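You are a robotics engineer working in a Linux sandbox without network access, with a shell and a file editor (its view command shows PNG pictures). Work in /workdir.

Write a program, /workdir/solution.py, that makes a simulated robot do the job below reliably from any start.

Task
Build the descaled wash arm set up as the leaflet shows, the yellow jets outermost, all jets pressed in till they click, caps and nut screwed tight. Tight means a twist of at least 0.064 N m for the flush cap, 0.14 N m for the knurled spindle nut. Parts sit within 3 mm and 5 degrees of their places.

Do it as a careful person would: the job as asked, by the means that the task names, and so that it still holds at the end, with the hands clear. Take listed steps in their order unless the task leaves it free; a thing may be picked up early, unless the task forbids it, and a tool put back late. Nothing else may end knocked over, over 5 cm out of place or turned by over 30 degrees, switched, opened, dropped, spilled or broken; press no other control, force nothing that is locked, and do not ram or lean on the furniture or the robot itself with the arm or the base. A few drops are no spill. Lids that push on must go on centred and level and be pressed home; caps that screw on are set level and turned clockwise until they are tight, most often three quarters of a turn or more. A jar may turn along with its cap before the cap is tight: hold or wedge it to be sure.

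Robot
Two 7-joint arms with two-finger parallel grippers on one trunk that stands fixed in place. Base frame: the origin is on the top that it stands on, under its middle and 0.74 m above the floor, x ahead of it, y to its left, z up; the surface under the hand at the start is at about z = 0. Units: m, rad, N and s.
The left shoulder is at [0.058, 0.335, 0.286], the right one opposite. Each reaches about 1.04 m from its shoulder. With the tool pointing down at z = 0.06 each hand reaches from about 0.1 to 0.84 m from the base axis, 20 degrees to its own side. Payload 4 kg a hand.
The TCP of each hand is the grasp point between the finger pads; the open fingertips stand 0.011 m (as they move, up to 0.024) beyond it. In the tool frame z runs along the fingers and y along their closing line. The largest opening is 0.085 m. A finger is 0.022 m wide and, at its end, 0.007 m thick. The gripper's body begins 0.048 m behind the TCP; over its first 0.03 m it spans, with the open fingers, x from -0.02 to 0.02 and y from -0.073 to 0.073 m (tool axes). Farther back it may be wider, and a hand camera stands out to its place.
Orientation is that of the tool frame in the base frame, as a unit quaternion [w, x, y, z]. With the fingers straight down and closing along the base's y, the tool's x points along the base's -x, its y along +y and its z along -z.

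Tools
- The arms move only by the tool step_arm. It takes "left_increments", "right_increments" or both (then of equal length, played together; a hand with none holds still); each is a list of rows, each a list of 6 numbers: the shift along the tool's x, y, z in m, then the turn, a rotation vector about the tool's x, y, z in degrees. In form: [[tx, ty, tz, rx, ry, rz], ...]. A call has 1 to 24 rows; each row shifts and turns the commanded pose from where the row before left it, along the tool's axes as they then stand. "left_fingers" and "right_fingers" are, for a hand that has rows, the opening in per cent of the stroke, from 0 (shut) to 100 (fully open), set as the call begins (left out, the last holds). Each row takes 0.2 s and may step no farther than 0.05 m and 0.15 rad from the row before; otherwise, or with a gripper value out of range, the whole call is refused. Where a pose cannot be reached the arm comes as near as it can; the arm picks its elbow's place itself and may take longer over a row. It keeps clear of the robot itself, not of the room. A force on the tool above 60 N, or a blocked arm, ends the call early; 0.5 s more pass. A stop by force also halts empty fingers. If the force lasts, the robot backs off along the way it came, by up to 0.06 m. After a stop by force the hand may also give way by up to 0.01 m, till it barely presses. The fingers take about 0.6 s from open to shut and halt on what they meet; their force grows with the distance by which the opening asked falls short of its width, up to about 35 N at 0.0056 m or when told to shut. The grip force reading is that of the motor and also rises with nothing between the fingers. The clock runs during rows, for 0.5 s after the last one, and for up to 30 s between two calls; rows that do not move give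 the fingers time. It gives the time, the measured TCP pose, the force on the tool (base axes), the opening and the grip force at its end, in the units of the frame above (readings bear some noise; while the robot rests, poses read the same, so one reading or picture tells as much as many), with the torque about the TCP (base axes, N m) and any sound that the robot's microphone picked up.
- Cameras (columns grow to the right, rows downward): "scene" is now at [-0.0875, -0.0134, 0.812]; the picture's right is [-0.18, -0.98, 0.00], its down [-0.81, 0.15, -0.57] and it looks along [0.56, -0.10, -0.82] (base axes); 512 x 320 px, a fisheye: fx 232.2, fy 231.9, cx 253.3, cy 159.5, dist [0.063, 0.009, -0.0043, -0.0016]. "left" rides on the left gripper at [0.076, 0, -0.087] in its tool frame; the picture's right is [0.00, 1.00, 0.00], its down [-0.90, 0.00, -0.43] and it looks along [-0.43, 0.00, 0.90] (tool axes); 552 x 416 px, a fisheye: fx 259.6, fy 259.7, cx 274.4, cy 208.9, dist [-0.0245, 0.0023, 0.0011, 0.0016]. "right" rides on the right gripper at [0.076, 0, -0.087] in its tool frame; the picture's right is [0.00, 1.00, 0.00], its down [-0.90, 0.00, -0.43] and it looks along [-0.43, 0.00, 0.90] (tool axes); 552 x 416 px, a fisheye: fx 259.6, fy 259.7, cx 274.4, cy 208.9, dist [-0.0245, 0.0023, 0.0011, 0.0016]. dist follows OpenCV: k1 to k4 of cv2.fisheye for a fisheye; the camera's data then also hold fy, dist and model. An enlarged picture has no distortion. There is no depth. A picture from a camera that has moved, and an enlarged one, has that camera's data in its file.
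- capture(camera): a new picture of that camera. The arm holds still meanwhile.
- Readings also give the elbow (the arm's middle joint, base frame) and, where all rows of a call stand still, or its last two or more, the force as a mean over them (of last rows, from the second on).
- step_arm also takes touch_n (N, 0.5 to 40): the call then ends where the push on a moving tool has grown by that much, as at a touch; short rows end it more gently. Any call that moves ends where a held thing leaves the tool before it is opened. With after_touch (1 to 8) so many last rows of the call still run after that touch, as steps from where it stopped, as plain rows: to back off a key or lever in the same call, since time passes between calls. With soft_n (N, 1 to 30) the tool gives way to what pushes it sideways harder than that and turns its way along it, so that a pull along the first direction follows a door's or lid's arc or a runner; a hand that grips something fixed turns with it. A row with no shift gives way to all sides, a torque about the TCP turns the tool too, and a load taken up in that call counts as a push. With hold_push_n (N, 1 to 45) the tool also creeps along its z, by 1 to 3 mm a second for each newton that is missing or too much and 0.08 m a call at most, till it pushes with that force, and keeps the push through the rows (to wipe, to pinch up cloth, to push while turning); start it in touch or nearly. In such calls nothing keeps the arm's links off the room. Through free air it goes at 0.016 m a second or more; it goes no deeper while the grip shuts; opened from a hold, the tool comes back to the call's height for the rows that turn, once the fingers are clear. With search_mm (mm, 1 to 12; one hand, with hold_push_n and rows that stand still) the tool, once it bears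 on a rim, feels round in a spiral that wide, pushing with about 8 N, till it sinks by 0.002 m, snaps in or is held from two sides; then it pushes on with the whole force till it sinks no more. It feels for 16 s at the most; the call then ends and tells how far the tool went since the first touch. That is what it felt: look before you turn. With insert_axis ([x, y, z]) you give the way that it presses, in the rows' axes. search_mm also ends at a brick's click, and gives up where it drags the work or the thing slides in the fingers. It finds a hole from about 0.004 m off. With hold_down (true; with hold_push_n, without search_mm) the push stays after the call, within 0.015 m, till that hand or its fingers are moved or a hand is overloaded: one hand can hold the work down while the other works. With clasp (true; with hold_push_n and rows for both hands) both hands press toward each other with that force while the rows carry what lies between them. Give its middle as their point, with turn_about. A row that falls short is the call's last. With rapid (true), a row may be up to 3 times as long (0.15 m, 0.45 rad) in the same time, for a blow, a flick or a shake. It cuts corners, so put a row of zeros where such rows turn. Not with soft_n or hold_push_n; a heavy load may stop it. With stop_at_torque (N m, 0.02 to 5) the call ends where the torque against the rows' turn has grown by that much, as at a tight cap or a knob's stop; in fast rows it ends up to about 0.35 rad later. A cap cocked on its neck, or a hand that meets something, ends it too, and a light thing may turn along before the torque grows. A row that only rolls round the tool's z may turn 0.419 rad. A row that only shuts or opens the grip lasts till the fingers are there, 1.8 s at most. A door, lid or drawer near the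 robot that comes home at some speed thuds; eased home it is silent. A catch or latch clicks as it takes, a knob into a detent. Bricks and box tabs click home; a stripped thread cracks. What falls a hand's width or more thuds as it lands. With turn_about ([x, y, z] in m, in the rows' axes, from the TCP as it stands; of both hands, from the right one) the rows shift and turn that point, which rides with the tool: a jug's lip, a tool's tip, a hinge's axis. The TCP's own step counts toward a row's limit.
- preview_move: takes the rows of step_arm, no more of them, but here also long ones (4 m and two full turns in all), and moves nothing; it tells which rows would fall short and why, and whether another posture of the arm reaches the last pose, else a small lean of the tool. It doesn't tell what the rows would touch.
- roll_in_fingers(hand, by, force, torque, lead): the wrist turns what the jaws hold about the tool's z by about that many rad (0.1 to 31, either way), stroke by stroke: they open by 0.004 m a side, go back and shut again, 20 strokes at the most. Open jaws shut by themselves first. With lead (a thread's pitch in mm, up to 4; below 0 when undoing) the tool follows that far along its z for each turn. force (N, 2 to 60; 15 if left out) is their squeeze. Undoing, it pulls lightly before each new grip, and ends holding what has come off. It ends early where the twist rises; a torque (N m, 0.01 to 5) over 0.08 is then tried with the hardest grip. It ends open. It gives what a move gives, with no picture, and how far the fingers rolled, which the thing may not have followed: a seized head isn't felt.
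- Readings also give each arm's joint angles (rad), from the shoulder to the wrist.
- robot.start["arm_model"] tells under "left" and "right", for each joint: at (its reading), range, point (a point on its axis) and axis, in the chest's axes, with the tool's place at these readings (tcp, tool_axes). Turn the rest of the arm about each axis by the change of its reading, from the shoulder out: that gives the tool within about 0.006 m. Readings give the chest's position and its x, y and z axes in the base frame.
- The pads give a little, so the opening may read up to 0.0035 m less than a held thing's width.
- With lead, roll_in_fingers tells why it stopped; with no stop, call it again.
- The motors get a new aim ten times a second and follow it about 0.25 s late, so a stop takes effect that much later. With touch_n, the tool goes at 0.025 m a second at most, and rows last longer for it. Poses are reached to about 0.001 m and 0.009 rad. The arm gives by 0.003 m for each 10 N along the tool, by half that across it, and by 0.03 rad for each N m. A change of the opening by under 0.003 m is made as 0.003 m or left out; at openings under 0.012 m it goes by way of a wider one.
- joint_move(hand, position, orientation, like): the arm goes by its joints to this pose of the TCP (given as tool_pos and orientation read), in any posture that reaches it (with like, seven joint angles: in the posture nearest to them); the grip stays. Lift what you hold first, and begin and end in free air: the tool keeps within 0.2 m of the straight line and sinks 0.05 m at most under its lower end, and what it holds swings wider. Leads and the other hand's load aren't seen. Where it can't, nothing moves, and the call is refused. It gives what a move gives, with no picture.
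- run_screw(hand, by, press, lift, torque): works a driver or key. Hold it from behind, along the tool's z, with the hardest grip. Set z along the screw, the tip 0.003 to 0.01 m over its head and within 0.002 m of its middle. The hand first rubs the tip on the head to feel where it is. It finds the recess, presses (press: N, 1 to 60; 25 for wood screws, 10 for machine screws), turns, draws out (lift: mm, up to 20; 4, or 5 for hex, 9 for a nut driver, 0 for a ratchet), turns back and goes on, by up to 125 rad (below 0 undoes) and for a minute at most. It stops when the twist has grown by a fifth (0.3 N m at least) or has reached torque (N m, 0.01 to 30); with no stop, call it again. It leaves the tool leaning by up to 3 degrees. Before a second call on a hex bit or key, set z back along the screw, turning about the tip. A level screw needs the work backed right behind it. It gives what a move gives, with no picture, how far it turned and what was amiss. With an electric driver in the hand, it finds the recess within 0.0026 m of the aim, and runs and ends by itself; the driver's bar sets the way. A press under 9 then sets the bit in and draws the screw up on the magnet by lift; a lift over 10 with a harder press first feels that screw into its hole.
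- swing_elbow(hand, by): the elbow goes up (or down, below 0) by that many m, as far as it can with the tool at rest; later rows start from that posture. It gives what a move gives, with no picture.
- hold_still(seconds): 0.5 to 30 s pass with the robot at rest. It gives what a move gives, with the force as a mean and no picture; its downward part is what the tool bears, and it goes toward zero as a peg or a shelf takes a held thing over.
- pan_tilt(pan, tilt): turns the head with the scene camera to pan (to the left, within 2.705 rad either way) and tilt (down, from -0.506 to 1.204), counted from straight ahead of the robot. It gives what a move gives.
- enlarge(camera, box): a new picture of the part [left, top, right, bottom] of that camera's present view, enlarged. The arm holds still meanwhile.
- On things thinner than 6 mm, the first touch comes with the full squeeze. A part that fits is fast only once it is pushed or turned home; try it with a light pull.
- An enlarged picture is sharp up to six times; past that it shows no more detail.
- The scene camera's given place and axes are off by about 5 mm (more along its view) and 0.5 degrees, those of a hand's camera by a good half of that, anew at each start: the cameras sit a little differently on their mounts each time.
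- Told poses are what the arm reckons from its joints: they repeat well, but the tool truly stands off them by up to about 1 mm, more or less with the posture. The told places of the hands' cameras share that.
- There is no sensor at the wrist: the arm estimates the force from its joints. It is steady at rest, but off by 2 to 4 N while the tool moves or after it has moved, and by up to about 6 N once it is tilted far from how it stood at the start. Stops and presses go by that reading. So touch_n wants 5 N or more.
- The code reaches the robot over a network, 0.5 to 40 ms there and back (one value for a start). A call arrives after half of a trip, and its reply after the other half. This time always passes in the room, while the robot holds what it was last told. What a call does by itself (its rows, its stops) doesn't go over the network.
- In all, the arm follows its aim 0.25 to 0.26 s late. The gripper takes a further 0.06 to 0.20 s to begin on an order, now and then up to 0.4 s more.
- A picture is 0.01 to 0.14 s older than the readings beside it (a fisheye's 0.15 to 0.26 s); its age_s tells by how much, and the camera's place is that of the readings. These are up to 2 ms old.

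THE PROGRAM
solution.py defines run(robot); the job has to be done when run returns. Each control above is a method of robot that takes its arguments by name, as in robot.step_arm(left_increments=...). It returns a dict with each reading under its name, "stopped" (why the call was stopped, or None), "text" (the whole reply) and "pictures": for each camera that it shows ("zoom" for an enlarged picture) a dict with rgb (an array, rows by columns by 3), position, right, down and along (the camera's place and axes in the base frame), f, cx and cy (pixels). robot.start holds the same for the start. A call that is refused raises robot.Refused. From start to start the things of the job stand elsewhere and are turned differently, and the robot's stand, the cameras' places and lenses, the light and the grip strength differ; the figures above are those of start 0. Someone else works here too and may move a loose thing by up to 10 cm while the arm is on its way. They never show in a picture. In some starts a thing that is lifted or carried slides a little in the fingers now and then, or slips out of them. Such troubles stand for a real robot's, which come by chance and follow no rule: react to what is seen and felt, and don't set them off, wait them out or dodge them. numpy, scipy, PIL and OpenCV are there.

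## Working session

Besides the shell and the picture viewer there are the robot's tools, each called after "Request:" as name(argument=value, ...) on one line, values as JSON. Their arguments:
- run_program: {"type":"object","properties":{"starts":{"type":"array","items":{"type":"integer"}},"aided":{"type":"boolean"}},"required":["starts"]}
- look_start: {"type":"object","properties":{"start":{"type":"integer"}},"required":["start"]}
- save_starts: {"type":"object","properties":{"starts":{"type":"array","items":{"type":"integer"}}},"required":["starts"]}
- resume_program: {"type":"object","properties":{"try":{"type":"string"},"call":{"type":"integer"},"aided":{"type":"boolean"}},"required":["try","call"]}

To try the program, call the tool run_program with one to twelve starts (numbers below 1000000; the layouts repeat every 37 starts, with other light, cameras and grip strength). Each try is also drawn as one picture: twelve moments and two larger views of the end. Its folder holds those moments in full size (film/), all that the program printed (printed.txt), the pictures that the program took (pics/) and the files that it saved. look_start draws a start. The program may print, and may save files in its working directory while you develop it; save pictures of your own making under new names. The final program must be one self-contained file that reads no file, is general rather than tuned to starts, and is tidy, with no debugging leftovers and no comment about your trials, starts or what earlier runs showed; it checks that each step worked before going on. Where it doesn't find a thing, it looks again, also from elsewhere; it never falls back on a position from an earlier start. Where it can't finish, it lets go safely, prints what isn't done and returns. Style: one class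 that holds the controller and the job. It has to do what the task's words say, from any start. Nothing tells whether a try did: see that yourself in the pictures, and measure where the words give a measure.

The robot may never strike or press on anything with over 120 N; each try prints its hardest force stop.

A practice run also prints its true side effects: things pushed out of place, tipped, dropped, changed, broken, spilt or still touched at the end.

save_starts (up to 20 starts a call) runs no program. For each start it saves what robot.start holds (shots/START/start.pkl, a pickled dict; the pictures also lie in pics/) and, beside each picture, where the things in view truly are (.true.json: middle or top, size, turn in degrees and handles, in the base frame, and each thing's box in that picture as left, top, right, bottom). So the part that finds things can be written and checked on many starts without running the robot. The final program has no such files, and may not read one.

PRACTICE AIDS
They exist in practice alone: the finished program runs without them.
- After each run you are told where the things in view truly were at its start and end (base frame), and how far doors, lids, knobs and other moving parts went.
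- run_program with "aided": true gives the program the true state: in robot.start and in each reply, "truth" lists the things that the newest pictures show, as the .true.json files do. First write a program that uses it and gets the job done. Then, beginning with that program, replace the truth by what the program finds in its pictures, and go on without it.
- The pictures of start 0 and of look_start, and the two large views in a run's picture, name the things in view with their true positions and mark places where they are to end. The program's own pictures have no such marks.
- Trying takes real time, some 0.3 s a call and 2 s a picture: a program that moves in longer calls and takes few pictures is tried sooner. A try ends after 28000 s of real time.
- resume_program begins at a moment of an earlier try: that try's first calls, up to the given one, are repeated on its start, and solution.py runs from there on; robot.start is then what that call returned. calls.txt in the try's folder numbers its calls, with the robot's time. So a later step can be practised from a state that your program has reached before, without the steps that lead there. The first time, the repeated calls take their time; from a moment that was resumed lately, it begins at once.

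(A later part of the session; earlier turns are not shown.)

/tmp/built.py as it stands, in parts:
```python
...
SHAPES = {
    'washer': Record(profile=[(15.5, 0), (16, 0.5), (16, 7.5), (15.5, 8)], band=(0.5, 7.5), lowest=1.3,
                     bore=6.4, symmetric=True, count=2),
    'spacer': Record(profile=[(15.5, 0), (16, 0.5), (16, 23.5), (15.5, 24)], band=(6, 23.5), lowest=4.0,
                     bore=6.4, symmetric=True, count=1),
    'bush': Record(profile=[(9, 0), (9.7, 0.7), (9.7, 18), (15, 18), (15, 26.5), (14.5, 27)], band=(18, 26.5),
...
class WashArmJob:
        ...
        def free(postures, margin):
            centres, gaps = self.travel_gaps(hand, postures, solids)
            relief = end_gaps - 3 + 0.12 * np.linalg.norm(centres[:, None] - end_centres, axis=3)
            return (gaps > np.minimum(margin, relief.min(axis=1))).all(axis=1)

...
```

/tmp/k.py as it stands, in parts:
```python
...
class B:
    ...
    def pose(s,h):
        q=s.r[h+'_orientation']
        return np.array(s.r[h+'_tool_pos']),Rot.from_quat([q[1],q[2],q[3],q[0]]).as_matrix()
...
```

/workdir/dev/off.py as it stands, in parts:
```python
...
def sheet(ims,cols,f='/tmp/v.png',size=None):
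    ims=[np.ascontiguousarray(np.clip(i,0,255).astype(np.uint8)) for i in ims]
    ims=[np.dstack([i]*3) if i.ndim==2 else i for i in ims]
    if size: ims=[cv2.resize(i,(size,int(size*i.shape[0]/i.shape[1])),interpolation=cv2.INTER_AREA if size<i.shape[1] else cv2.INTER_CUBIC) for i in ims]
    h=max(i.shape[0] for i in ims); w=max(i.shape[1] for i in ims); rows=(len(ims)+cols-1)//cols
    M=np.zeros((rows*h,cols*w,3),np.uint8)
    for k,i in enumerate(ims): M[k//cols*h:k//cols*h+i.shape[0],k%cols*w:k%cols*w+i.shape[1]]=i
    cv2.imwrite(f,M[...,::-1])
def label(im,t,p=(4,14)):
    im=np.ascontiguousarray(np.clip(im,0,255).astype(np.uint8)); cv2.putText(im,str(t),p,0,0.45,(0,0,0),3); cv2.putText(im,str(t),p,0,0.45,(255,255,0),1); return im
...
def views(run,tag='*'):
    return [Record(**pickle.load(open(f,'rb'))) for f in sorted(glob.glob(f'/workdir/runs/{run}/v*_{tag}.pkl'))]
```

Request:
run_program(starts=[1,3,5,7,9,14,20,21,22,24], aided=true)

```text
start 1: the program ran to its end; ended at 347 s after 183 calls; force stops 0; side effects: none; picture: runs/022_start1/film.png
truly, at the start (base frame, m): wide wash arm middle [0.186, -0.043, 0.02], turned -97.0 degrees; thin rinse arm middle [0.343, 0.002, 0.026], turned -80.0 degrees; thrust washer middle [0.464, 0.166, 0.004], turned 3.0 degrees; thrust washer middle [0.278, 0.269, 0.012], turned -68.0 degrees; hub bush middle [0.17, 0.314, 0.014], turned -80.0 degrees; hub bush middle [0.342, 0.252, 0.022], turned 35.0 degrees; hub spacer middle [0.375, 0.412, 0.012], turned 9.0 degrees; drive jet middle [0.377, -0.447, 0.01], turned 84.0 degrees; wash jet middle [0.323, -0.45, 0.01], turned 96.0 degrees; wash jet middle [0.488, -0.335, 0.01], turned 161.0 degrees; wash jet middle [0.304, -0.399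, 0.01], turned -13.0 degrees; wash jet middle [0.526, -0.314, 0.01], turned 50.0 degrees; drive jet middle [0.428, -0.017, 0.015], turned 117.0 degrees; flush cap middle [0.452, -0.165, 0.009], turned 17.0 degrees; flush cap middle [0.346, -0.326, 0.017], turned 20.0 degrees; knurled spindle nut middle [0.144, 0.208, 0.011], turned -173.0 degrees
truly, at the end (base frame, m): wide wash arm middle [0.186, -0.043, 0.02], turned -97.0 degrees; thin rinse arm middle [0.343, 0.002, 0.026], turned -80.0 degrees; thrust washer middle [0.464, 0.166, 0.004], turned 3.0 degrees; thrust washer middle [0.278, 0.269, 0.012], turned -68.0 degrees; hub bush middle [0.17, 0.314, 0.014], turned -80.0 degrees; hub bush middle [0.342, 0.252, 0.022], turned 35.0 degrees; hub spacer middle [0.375, 0.412, 0.012], turned 9.0 degrees; drive jet middle [0.377, -0.447, 0.01], turned 84.0 degrees; wash jet middle [0.323, -0.45, 0.01], turned 96.0 degrees; wash jet middle [0.488, -0.335, 0.01], turned 161.0 degrees; wash jet middle [0.304, -0.399, 0.01], turned -13.0 degrees; wash jet middle [0.526, -0.314, 0.01], turned 50.0 degrees; drive jet middle [0.428, -0.017, 0.015], turned 117.0 degrees; flush cap middle [0.452, -0.165, 0.009], turned 17.0 degrees; flush cap middle [0.346, -0.326, 0.017], turned 20.0 degrees; knurled spindle nut middle [0.144, 0.208, 0.011], turned -173.0 degrees
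[165] 16 parts

start 3: the program ran to its end; ended at 338 s after 182 calls; force stops 0; side effects: none; picture: runs/022_start3/film.png
truly, at the start (base frame, m): wide wash arm middle [0.355, -0.012, 0.029], turned -90.0 degrees; thin rinse arm middle [0.425, -0.012, 0.026], turned -90.0 degrees; thrust washer middle [0.276, 0.036, 0.014], turned 160.0 degrees; thrust washer middle [0.261, 0.301, 0.012], turned -55.0 degrees; hub bush middle [0.357, 0.385, 0.014], turned 54.0 degrees; hub bush middle [0.07, 0.096, 0.014], turned 128.0 degrees; hub spacer middle [0.514, 0.205, 0.012], turned 19.0 degrees; drive jet middle [0.476, -0.065, 0.01], turned -68.0 degrees; wash jet middle [0.346, -0.362, 0.018], turned 157.0 degrees; wash jet middle [0.162, -0.034, 0.01], turned -178.0 degrees; wash jet middle [0.196, -0.189, 0.01], turned 170.0 degrees; wash jet middle [0.433, -0.274, 0.018], turned 155.0 degrees; drive jet middle [0.39, -0.412, 0.01], turned -114.0 degrees; flush cap middle [0.309, -0.289, 0.017], turned 130.0 degrees; flush cap middle [0.191, -0.254, 0.014], turned -81.0 degrees; knurled spindle nut middle [0.286, 0.415, 0.011], turned -87.0 degrees
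truly, at the end (base frame, m): wide wash arm middle [0.355, -0.012, 0.029], turned -90.0 degrees; thin rinse arm middle [0.425, -0.012, 0.026], turned -90.0 degrees; thrust washer middle [0.276, 0.036, 0.014], turned 160.0 degrees; thrust washer middle [0.261, 0.301, 0.012], turned -55.0 degrees; hub bush middle [0.357, 0.385, 0.014], turned 54.0 degrees; hub bush middle [0.07, 0.096, 0.014], turned 128.0 degrees; hub spacer middle [0.514, 0.205, 0.012], turned 19.0 degrees; drive jet middle [0.476, -0.065, 0.01], turned -68.0 degrees; wash jet middle [0.346, -0.362, 0.018], turned 157.0 degrees; wash jet middle [0.162, -0.034, 0.01], turned -178.0 degrees; wash jet middle [0.196, -0.189, 0.01], turned 170.0 degrees; wash jet middle [0.433, -0.274, 0.018], turned 155.0 degrees; drive jet middle [0.39, -0.412, 0.01], turned -114.0 degrees; flush cap middle [0.309, -0.289, 0.017], turned 130.0 degrees; flush cap middle [0.191, -0.254, 0.014], turned -81.0 degrees; knurled spindle nut middle [0.286, 0.415, 0.011], turned -87.0 degrees
[138] 16 parts

start 5: the program ran to its end; ended at 312 s after 182 calls; force stops 0; side effects: none; picture: runs/022_start5/film.png
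truly, at the start (base frame, m): wide wash arm middle [0.368, -0.129, 0.029], turned -92.0 degrees; thin rinse arm middle [0.438, -0.131, 0.026], turned -92.0 degrees; thrust washer middle [0.524, 0.179, 0.004], turned -153.0 degrees; thrust washer middle [0.219, 0.076, 0.011], turned 72.0 degrees; hub bush middle [0.168, 0.208, 0.014], turned 142.0 degrees; hub bush middle [0.23, -0.041, 0.024], turned -123.0 degrees; hub spacer middle [0.153, 0.144, 0.012], turned -102.0 degrees; drive jet middle [0.29, -0.081, 0.02], turned 156.0 degrees; wash jet middle [0.176, -0.415, 0.01], turned -131.0 degrees; wash jet middle [0.187, -0.209, 0.01], turned 123.0 degrees; wash jet middle [0.183, -0.486, 0.01], turned 148.0 degrees; wash jet middle [0.268, -0.243, 0.02], turned -40.0 degrees; drive jet middle [0.156, -0.151, 0.01], turned -21.0 degrees; flush cap middle [0.424, -0.536, 0.009], turned -40.0 degrees; flush cap middle [0.331, -0.54, 0.009], turned 55.0 degrees; knurled spindle nut middle [0.117, -0.054, 0.011], turned 5.0 degrees
truly, at the end (base frame, m): wide wash arm middle [0.368, -0.129, 0.029], turned -92.0 degrees; thin rinse arm middle [0.438, -0.131, 0.026], turned -92.0 degrees; thrust washer middle [0.524, 0.179, 0.004], turned -153.0 degrees; thrust washer middle [0.219, 0.076, 0.011], turned 72.0 degrees; hub bush middle [0.168, 0.208, 0.014], turned 142.0 degrees; hub bush middle [0.23, -0.041, 0.024], turned -123.0 degrees; hub spacer middle [0.153, 0.144, 0.012], turned -102.0 degrees; drive jet middle [0.29, -0.081, 0.02], turned 156.0 degrees; wash jet middle [0.176, -0.415, 0.01], turned -131.0 degrees; wash jet middle [0.187, -0.209, 0.01], turned 123.0 degrees; wash jet middle [0.183, -0.486, 0.01], turned 148.0 degrees; wash jet middle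 [0.268, -0.243, 0.02], turned -40.0 degrees; drive jet middle [0.156, -0.151, 0.01], turned -21.0 degrees; flush cap middle [0.424, -0.536, 0.009], turned -40.0 degrees; flush cap middle [0.331, -0.54, 0.009], turned 55.0 degrees; knurled spindle nut middle [0.117, -0.054, 0.011], turned 5.0 degrees
[126] 16 parts

start 7: the program ran to its end; ended at 327 s after 184 calls; force stops 0; side effects: none; picture: runs/022_start7/film.png
truly, at the start (base frame, m): wide wash arm middle [0.39, -0.102, 0.029], turned -92.0 degrees; thin rinse arm middle [0.46, -0.105, 0.026], turned -92.0 degrees; thrust washer middle [0.332, 0.203, 0.012], turned 102.0 degrees; thrust washer middle [0.078, -0.033, 0.004], turned -107.0 degrees; hub bush middle [0.319, 0.283, 0.014], turned -79.0 degrees; hub bush middle [0.169, 0.278, 0.014], turned 96.0 degrees; hub spacer middle [0.155, 0.188, 0.012], turned 131.0 degrees; drive jet middle [0.305, -0.501, 0.01], turned -158.0 degrees; wash jet middle [0.161, -0.156, 0.01], turned -81.0 degrees; wash jet middle [0.291, -0.337, 0.013], turned 84.0 degrees; wash jet middle [0.172, -0.306, 0.01], turned -163.0 degrees; wash jet middle [0.496, -0.381, 0.01], turned -177.0 degrees; drive jet middle [0.274, -0.076, 0.02], turned -90.0 degrees; flush cap middle [0.215, -0.206, 0.014], turned -104.0 degrees; flush cap middle [0.442, -0.403, 0.017], turned -45.0 degrees; knurled spindle nut middle [0.475, 0.285, 0.011], turned 115.0 degrees
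truly, at the end (base frame, m): wide wash arm middle [0.39, -0.102, 0.029], turned -92.0 degrees; thin rinse arm middle [0.46, -0.105, 0.026], turned -92.0 degrees; thrust washer middle [0.332, 0.203, 0.012], turned 102.0 degrees; thrust washer middle [0.078, -0.033, 0.004], turned -107.0 degrees; hub bush middle [0.319, 0.283, 0.014], turned -79.0 degrees; hub bush middle [0.169, 0.278, 0.014], turned 96.0 degrees; hub spacer middle [0.155, 0.188, 0.012], turned 131.0 degrees; drive jet middle [0.305, -0.501, 0.01], turned -158.0 degrees; wash jet middle [0.161, -0.156, 0.01], turned -81.0 degrees; wash jet middle [0.291, -0.337, 0.013], turned 84.0 degrees; wash jet middle [0.172, -0.306, 0.01], turned -163.0 degrees; wash jet middle [0.496, -0.381, 0.01], turned -177.0 degrees; drive jet middle [0.274, -0.076, 0.02], turned -90.0 degrees; flush cap middle [0.215, -0.206, 0.014], turned -104.0 degrees; flush cap middle [0.442, -0.403, 0.017], turned -45.0 degrees; knurled spindle nut middle [0.475, 0.285, 0.011], turned 115.0 degrees
[127] 16 parts

start 9: the program ran to its end; ended at 309 s after 176 calls; force stops 0; side effects: none; picture: runs/022_start9/film.png
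truly, at the start (base frame, m): wide wash arm middle [0.362, -0.009, 0.029], turned -91.0 degrees; thin rinse arm middle [0.432, -0.01, 0.026], turned -91.0 degrees; thrust washer middle [0.339, 0.4, 0.004], turned 85.0 degrees; thrust washer middle [0.47, 0.409, 0.004], turned -26.0 degrees; hub bush middle [0.509, 0.276, 0.014], turned -73.0 degrees; hub bush middle [0.244, 0.156, 0.024], turned 33.0 degrees; hub spacer middle [0.162, 0.244, 0.016], turned 95.0 degrees; drive jet middle [0.156, -0.258, 0.01], turned 116.0 degrees; wash jet middle [0.242, -0.078, 0.02], turned 60.0 degrees; wash jet middle [0.374, -0.412, 0.01], turned 122.0 degrees; wash jet middle [0.186, -0.308, 0.01], turned -83.0 degrees; wash jet middle [0.472, -0.119, 0.01], turned -175.0 degrees; drive jet middle [0.523, -0.37, 0.01], turned 171.0 degrees; flush cap middle [0.306, -0.164, 0.014], turned 15.0 degrees; flush cap middle [0.434, -0.421, 0.009], turned -15.0 degrees; knurled spindle nut middle [0.22, 0.326, 0.019], turned -57.0 degrees
truly, at the end (base frame, m): wide wash arm middle [0.362, -0.009, 0.029], turned -91.0 degrees; thin rinse arm middle [0.432, -0.01, 0.026], turned -91.0 degrees; thrust washer middle [0.339, 0.4, 0.004], turned 85.0 degrees; thrust washer middle [0.47, 0.409, 0.004], turned -26.0 degrees; hub bush middle [0.509, 0.276, 0.014], turned -73.0 degrees; hub bush middle [0.244, 0.156, 0.024], turned 33.0 degrees; hub spacer middle [0.162, 0.244, 0.016], turned 95.0 degrees; drive jet middle [0.156, -0.258, 0.01], turned 116.0 degrees; wash jet middle [0.242, -0.078, 0.02], turned 60.0 degrees; wash jet middle [0.374, -0.412, 0.01], turned 122.0 degrees; wash jet middle [0.186, -0.308, 0.01], turned -83.0 degrees; wash jet middle [0.472, -0.119, 0.01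], turned -175.0 degrees; drive jet middle [0.523, -0.37, 0.01], turned 171.0 degrees; flush cap middle [0.306, -0.164, 0.014], turned 15.0 degrees; flush cap middle [0.434, -0.421, 0.009], turned -15.0 degrees; knurled spindle nut middle [0.22, 0.326, 0.019], turned -57.0 degrees
[0] refused it found no way there; nothing moved
[137] 16 parts

start 14: the program ran to its end; ended at 353 s after 192 calls; force stops 0; side effects: none; picture: runs/022_start14/film.png
truly, at the start (base frame, m): wide wash arm middle [0.522, 0.298, 0.029], turned -135.0 degrees; thin rinse arm middle [0.571, 0.249, 0.026], turned -135.0 degrees; thrust washer middle [0.788, 0.611, 0.004], turned -68.0 degrees; thrust washer middle [0.611, 0.599, 0.012], turned 162.0 degrees; hub bush middle [0.41, 0.448, 0.014], turned -37.0 degrees; hub bush middle [0.636, 0.717, 0.014], turned -163.0 degrees; hub spacer middle [0.722, 0.313, 0.012], turned 45.0 degrees; drive jet middle [0.398, 0.383, 0.01], turned -4.0 degrees; wash jet middle [0.572, 0.181, 0.01], turned 87.0 degrees; wash jet middle [0.187, 0.19, 0.01], turned -45.0 degrees; wash jet middle [0.456, 0.041, 0.01], turned 16.0 degrees; wash jet middle [0.36, 0.035, 0.018], turned 159.0 degrees; drive jet middle [0.279, 0.293, 0.01], turned 2.0 degrees; flush cap middle [0.2, 0.017, 0.009], turned 174.0 degrees; flush cap middle [0.327, 0.242, 0.019], turned -143.0 degrees; knurled spindle nut middle [0.675, 0.505, 0.019], turned 30.0 degrees
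truly, at the end (base frame, m): wide wash arm middle [0.522, 0.298, 0.029], turned -135.0 degrees; thin rinse arm middle [0.571, 0.249, 0.026], turned -135.0 degrees; thrust washer middle [0.788, 0.611, 0.004], turned -68.0 degrees; hub bush middle [0.41, 0.448, 0.014], turned -37.0 degrees; hub bush middle [0.636, 0.717, 0.014], turned -163.0 degrees; hub spacer middle [0.722, 0.313, 0.012], turned 45.0 degrees; drive jet middle [0.398, 0.383, 0.01], turned -4.0 degrees; wash jet middle [0.572, 0.181, 0.01], turned 87.0 degrees; wash jet middle [0.187, 0.19, 0.01], turned -45.0 degrees; wash jet middle [0.456, 0.041, 0.01], turned 16.0 degrees; wash jet middle [0.36, 0.035, 0.018], turned 159.0 degrees; drive jet middle [0.279, 0.293, 0.01], turned 2.0 degrees; flush cap middle [0.2, 0.017, 0.009], turned 174.0 degrees; flush cap middle [0.327, 0.242, 0.019], turned -143.0 degrees; knurled spindle nut middle [0.675, 0.505, 0.019], turned 30.0 degrees; blue hub board middle [0.7, 0.528, 0.012], turned -132.0 degrees
[168] 16 parts

start 20: the program ran to its end; ended at 320 s after 183 calls; force stops 0; side effects: none; picture: runs/022_start20/film.png
truly, at the start (base frame, m): wide wash arm middle [0.332, 0.077, 0.029], turned -89.0 degrees; thin rinse arm middle [0.402, 0.078, 0.026], turned -89.0 degrees; thrust washer middle [0.543, 0.401, 0.004], turned -129.0 degrees; thrust washer middle [0.141, 0.139, 0.004], turned 162.0 degrees; hub bush middle [0.062, 0.228, 0.014], turned -65.0 degrees; hub bush middle [0.318, 0.501, 0.014], turned -157.0 degrees; hub spacer middle [0.315, 0.378, 0.02], turned 104.0 degrees; drive jet middle [0.165, -0.341, 0.01], turned 159.0 degrees; wash jet middle [0.125, -0.113, 0.01], turned 148.0 degrees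; wash jet middle [0.107, 0.08, 0.01], turned 20.0 degrees; wash jet middle [0.233, -0.221, 0.018], turned 81.0 degrees; wash jet middle [0.231, 0.043, 0.02], turned -157.0 degrees; drive jet middle [0.205, -0.347, 0.01], turned 36.0 degrees; flush cap middle [0.113, -0.032, 0.009], turned 143.0 degrees; flush cap middle [0.332, -0.331, 0.009], turned 159.0 degrees; knurled spindle nut middle [0.4, 0.307, 0.016], turned -131.0 degrees
truly, at the end (base frame, m): wide wash arm middle [0.332, 0.077, 0.029], turned -89.0 degrees; thin rinse arm middle [0.402, 0.078, 0.026], turned -89.0 degrees; thrust washer middle [0.543, 0.401, 0.004], turned -129.0 degrees; thrust washer middle [0.141, 0.139, 0.004], turned 162.0 degrees; hub bush middle [0.062, 0.228, 0.014], turned -65.0 degrees; hub bush middle [0.318, 0.501, 0.014], turned -157.0 degrees; hub spacer middle [0.315, 0.378, 0.02], turned 104.0 degrees; drive jet middle [0.165, -0.341, 0.01], turned 159.0 degrees; wash jet middle [0.125, -0.113, 0.01], turned 148.0 degrees; wash jet middle [0.107, 0.08, 0.01], turned 20.0 degrees; wash jet middle [0.233, -0.221, 0.018], turned 81.0 degrees; wash jet middle [0.231, 0.043, 0.02], turned -157.0 degrees; drive jet middle [0.205, -0.347, 0.01], turned 36.0 degrees; flush cap middle [0.113, -0.032, 0.009], turned 143.0 degrees; flush cap middle [0.332, -0.331, 0.009], turned 159.0 degrees; knurled spindle nut middle [0.4, 0.307, 0.016], turned -131.0 degrees
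[137] 16 parts

start 21: the program ran to its end; ended at 328 s after 180 calls; force stops 0; side effects: none; picture: runs/022_start21/film.png
truly, at the start (base frame, m): wide wash arm middle [0.358, -0.12, 0.029], turned -90.0 degrees; thin rinse arm middle [0.428, -0.12, 0.026], turned -90.0 degrees; thrust washer middle [0.133, 0.246, 0.004], turned -111.0 degrees; thrust washer middle [0.255, 0.191, 0.012], turned 36.0 degrees; hub bush middle [0.167, 0.133, 0.014], turned -1.0 degrees; hub bush middle [0.552, 0.102, 0.014], turned -151.0 degrees; hub spacer middle [0.214, -0.127, 0.018], turned -164.0 degrees; drive jet middle [0.359, -0.363, 0.018], turned -150.0 degrees; wash jet middle [0.45, -0.515, 0.01], turned 12.0 degrees; wash jet middle [0.293, -0.223, 0.02], turned 79.0 degrees; wash jet middle [0.27, -0.337, 0.009], turned -78.0 degrees; wash jet middle [0.426, -0.343, 0.01], turned -172.0 degrees; drive jet middle [0.469, -0.134, 0.01], turned -13.0 degrees; flush cap middle [0.411, -0.426, 0.017], turned 43.0 degrees; flush cap middle [0.244, -0.213, 0.019], turned -29.0 degrees; knurled spindle nut middle [0.424, 0.109, 0.016], turned 43.0 degrees
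truly, at the end (base frame, m): wide wash arm middle [0.358, -0.12, 0.029], turned -90.0 degrees; thin rinse arm middle [0.428, -0.12, 0.026], turned -90.0 degrees; thrust washer middle [0.133, 0.246, 0.004], turned -111.0 degrees; thrust washer middle [0.255, 0.191, 0.012], turned 36.0 degrees; hub bush middle [0.167, 0.133, 0.014], turned -1.0 degrees; hub bush middle [0.552, 0.102, 0.014], turned -151.0 degrees; hub spacer middle [0.214, -0.127, 0.018], turned -164.0 degrees; drive jet middle [0.359, -0.363, 0.018], turned -150.0 degrees; wash jet middle [0.45, -0.515, 0.01], turned 12.0 degrees; wash jet middle [0.293, -0.223, 0.02], turned 79.0 degrees; wash jet middle [0.27, -0.337, 0.009], turned -78.0 degrees; wash jet middle [0.426, -0.343, 0.01], turned -172.0 degrees; drive jet middle [0.469, -0.134, 0.01], turned -13.0 degrees; flush cap middle [0.411, -0.426, 0.017], turned 43.0 degrees; flush cap middle [0.244, -0.213, 0.019], turned -29.0 degrees; knurled spindle nut middle [0.424, 0.109, 0.016], turned 43.0 degrees
[135] 16 parts

start 22: the program ran to its end; ended at 382 s after 193 calls; force stops 0; side effects: none; picture: runs/022_start22/film.png
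truly, at the start (base frame, m): wide wash arm middle [0.327, -0.031, 0.029], turned -89.0 degrees; thin rinse arm middle [0.416, -0.003, 0.026], turned 89.0 degrees; thrust washer middle [0.201, 0.218, 0.012], turned 153.0 degrees; thrust washer middle [0.435, 0.38, 0.004], turned -143.0 degrees; hub bush middle [0.028, 0.141, 0.014], turned -143.0 degrees; hub bush middle [0.215, 0.326, 0.022], turned 176.0 degrees; hub spacer middle [0.314, 0.209, 0.017], turned -138.0 degrees; drive jet middle [0.184, -0.4, 0.01], turned 106.0 degrees; wash jet middle [0.131, -0.109, 0.01], turned -105.0 degrees; wash jet middle [0.216, 0.055, 0.02], turned 120.0 degrees; wash jet middle [0.372, -0.426, 0.01], turned -23.0 degrees; wash jet middle [0.442, -0.395, 0.013], turned -42.0 degrees; drive jet middle [0.185, -0.206, 0.02], turned -17.0 degrees; flush cap middle [0.117, -0.204, 0.009], turned -114.0 degrees; flush cap middle [0.285, -0.475, 0.009], turned -100.0 degrees; knurled spindle nut middle [0.022, 0.229, 0.011], turned 29.0 degrees
truly, at the end (base frame, m): wide wash arm middle [0.327, -0.031, 0.029], turned -89.0 degrees; thin rinse arm middle [0.416, -0.003, 0.026], turned 89.0 degrees; thrust washer middle [0.201, 0.218, 0.012], turned 153.0 degrees; thrust washer middle [0.435, 0.38, 0.004], turned -143.0 degrees; hub bush middle [0.028, 0.141, 0.014], turned -143.0 degrees; hub bush middle [0.215, 0.326, 0.022], turned 176.0 degrees; hub spacer middle [0.314, 0.209, 0.017], turned -138.0 degrees; wash jet middle [0.216, 0.055, 0.02], turned 120.0 degrees; flush cap middle [0.117, -0.204, 0.009], turned -114.0 degrees; knurled spindle nut middle [0.022, 0.229, 0.011], turned 29.0 degrees; blue hub board middle [0.295, 0.28, 0.012], turned -90.0 degrees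; leaflet middle [0.58, 0.066, 0.133], turned -95.0 degrees; blue arm rest middle [0.359, -0.03, 0.007], turned -89.0 degrees
[137] 16 parts

start 24: the program ran to its end; ended at 324 s after 174 calls; force stops 0; side effects: none; picture: runs/022_start24/film.png
truly, at the start (base frame, m): wide wash arm middle [0.358, 0.03, 0.029], turned -90.0 degrees; thin rinse arm middle [0.428, 0.03, 0.026], turned -90.0 degrees; thrust washer middle [0.596, 0.353, 0.004], turned -21.0 degrees; thrust washer middle [0.245, 0.147, 0.014], turned 155.0 degrees; hub bush middle [0.157, 0.217, 0.014], turned -61.0 degrees; hub bush middle [0.509, 0.336, 0.014], turned -158.0 degrees; hub spacer middle [0.212, 0.446, 0.012], turned -154.0 degrees; drive jet middle [0.483, -0.073, 0.01], turned 16.0 degrees; wash jet middle [0.404, -0.371, 0.012], turned -70.0 degrees; wash jet middle [0.302, -0.191, 0.01], turned 165.0 degrees; wash jet middle [0.521, -0.224, 0.01], turned 61.0 degrees; wash jet middle [0.477, -0.391, 0.01], turned -96.0 degrees; drive jet middle [0.262, -0.247, 0.018], turned -116.0 degrees; flush cap middle [0.17, -0.37, 0.009], turned -45.0 degrees; flush cap middle [0.599, -0.233, 0.009], turned 153.0 degrees; knurled spindle nut middle [0.098, 0.221, 0.011], turned 33.0 degrees
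truly, at the end (base frame, m): wide wash arm middle [0.358, 0.03, 0.029], turned -90.0 degrees; thin rinse arm middle [0.428, 0.03, 0.026], turned -90.0 degrees; thrust washer middle [0.596, 0.353, 0.004], turned -21.0 degrees; thrust washer middle [0.245, 0.147, 0.014], turned 155.0 degrees; hub bush middle [0.157, 0.217, 0.014], turned -61.0 degrees; hub bush middle [0.509, 0.336, 0.014], turned -158.0 degrees; hub spacer middle [0.212, 0.446, 0.012], turned -154.0 degrees; drive jet middle [0.483, -0.073, 0.01], turned 16.0 degrees; wash jet middle [0.404, -0.371, 0.012], turned -70.0 degrees; wash jet middle [0.302, -0.191, 0.01], turned 165.0 degrees; wash jet middle [0.521, -0.224, 0.01], turned 61.0 degrees; wash jet middle [0.477, -0.391, 0.01], turned -96.0 degrees; drive jet middle [0.262, -0.247, 0.018], turned -116.0 degrees; flush cap middle [0.17, -0.37, 0.009], turned -45.0 degrees; flush cap middle [0.599, -0.233, 0.009], turned 153.0 degrees; knurled spindle nut middle [0.098, 0.221, 0.011], turned 33.0 degrees
[4] refused it found no way there; nothing moved
[149] 16 parts
```

```bash
cd /workdir && cat > /tmp/a.py <<'E'
from off import *
vs=views('022_start1','sweep')+views('022_start21','sweep')
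sheet([v.rgb*(0.6+0.4*v.free[...,None]) for v in vs],4,size=440)
ims=[]
for r in sorted(glob.glob('/workdir/runs/02[12]*')):
    r=r.split('/')[-1]
    for v in views(r,'part'):
        if v.kind=='nut' or (v.kind in SHAPES and 0.1<abs(v.pose[2,2])<0.99) or v.pose[2,2]<-0.9 or (v.kind=='cap' and v.pose[2,3]>9):
            ims.append(label(v.rgb[110:442,110:442],r[4:]+v.kind))
print(len(ims))
sheet(ims[:70],10,'/tmp/w.png',size=196)
E
./pp /tmp/a.py
```

```text
54
```

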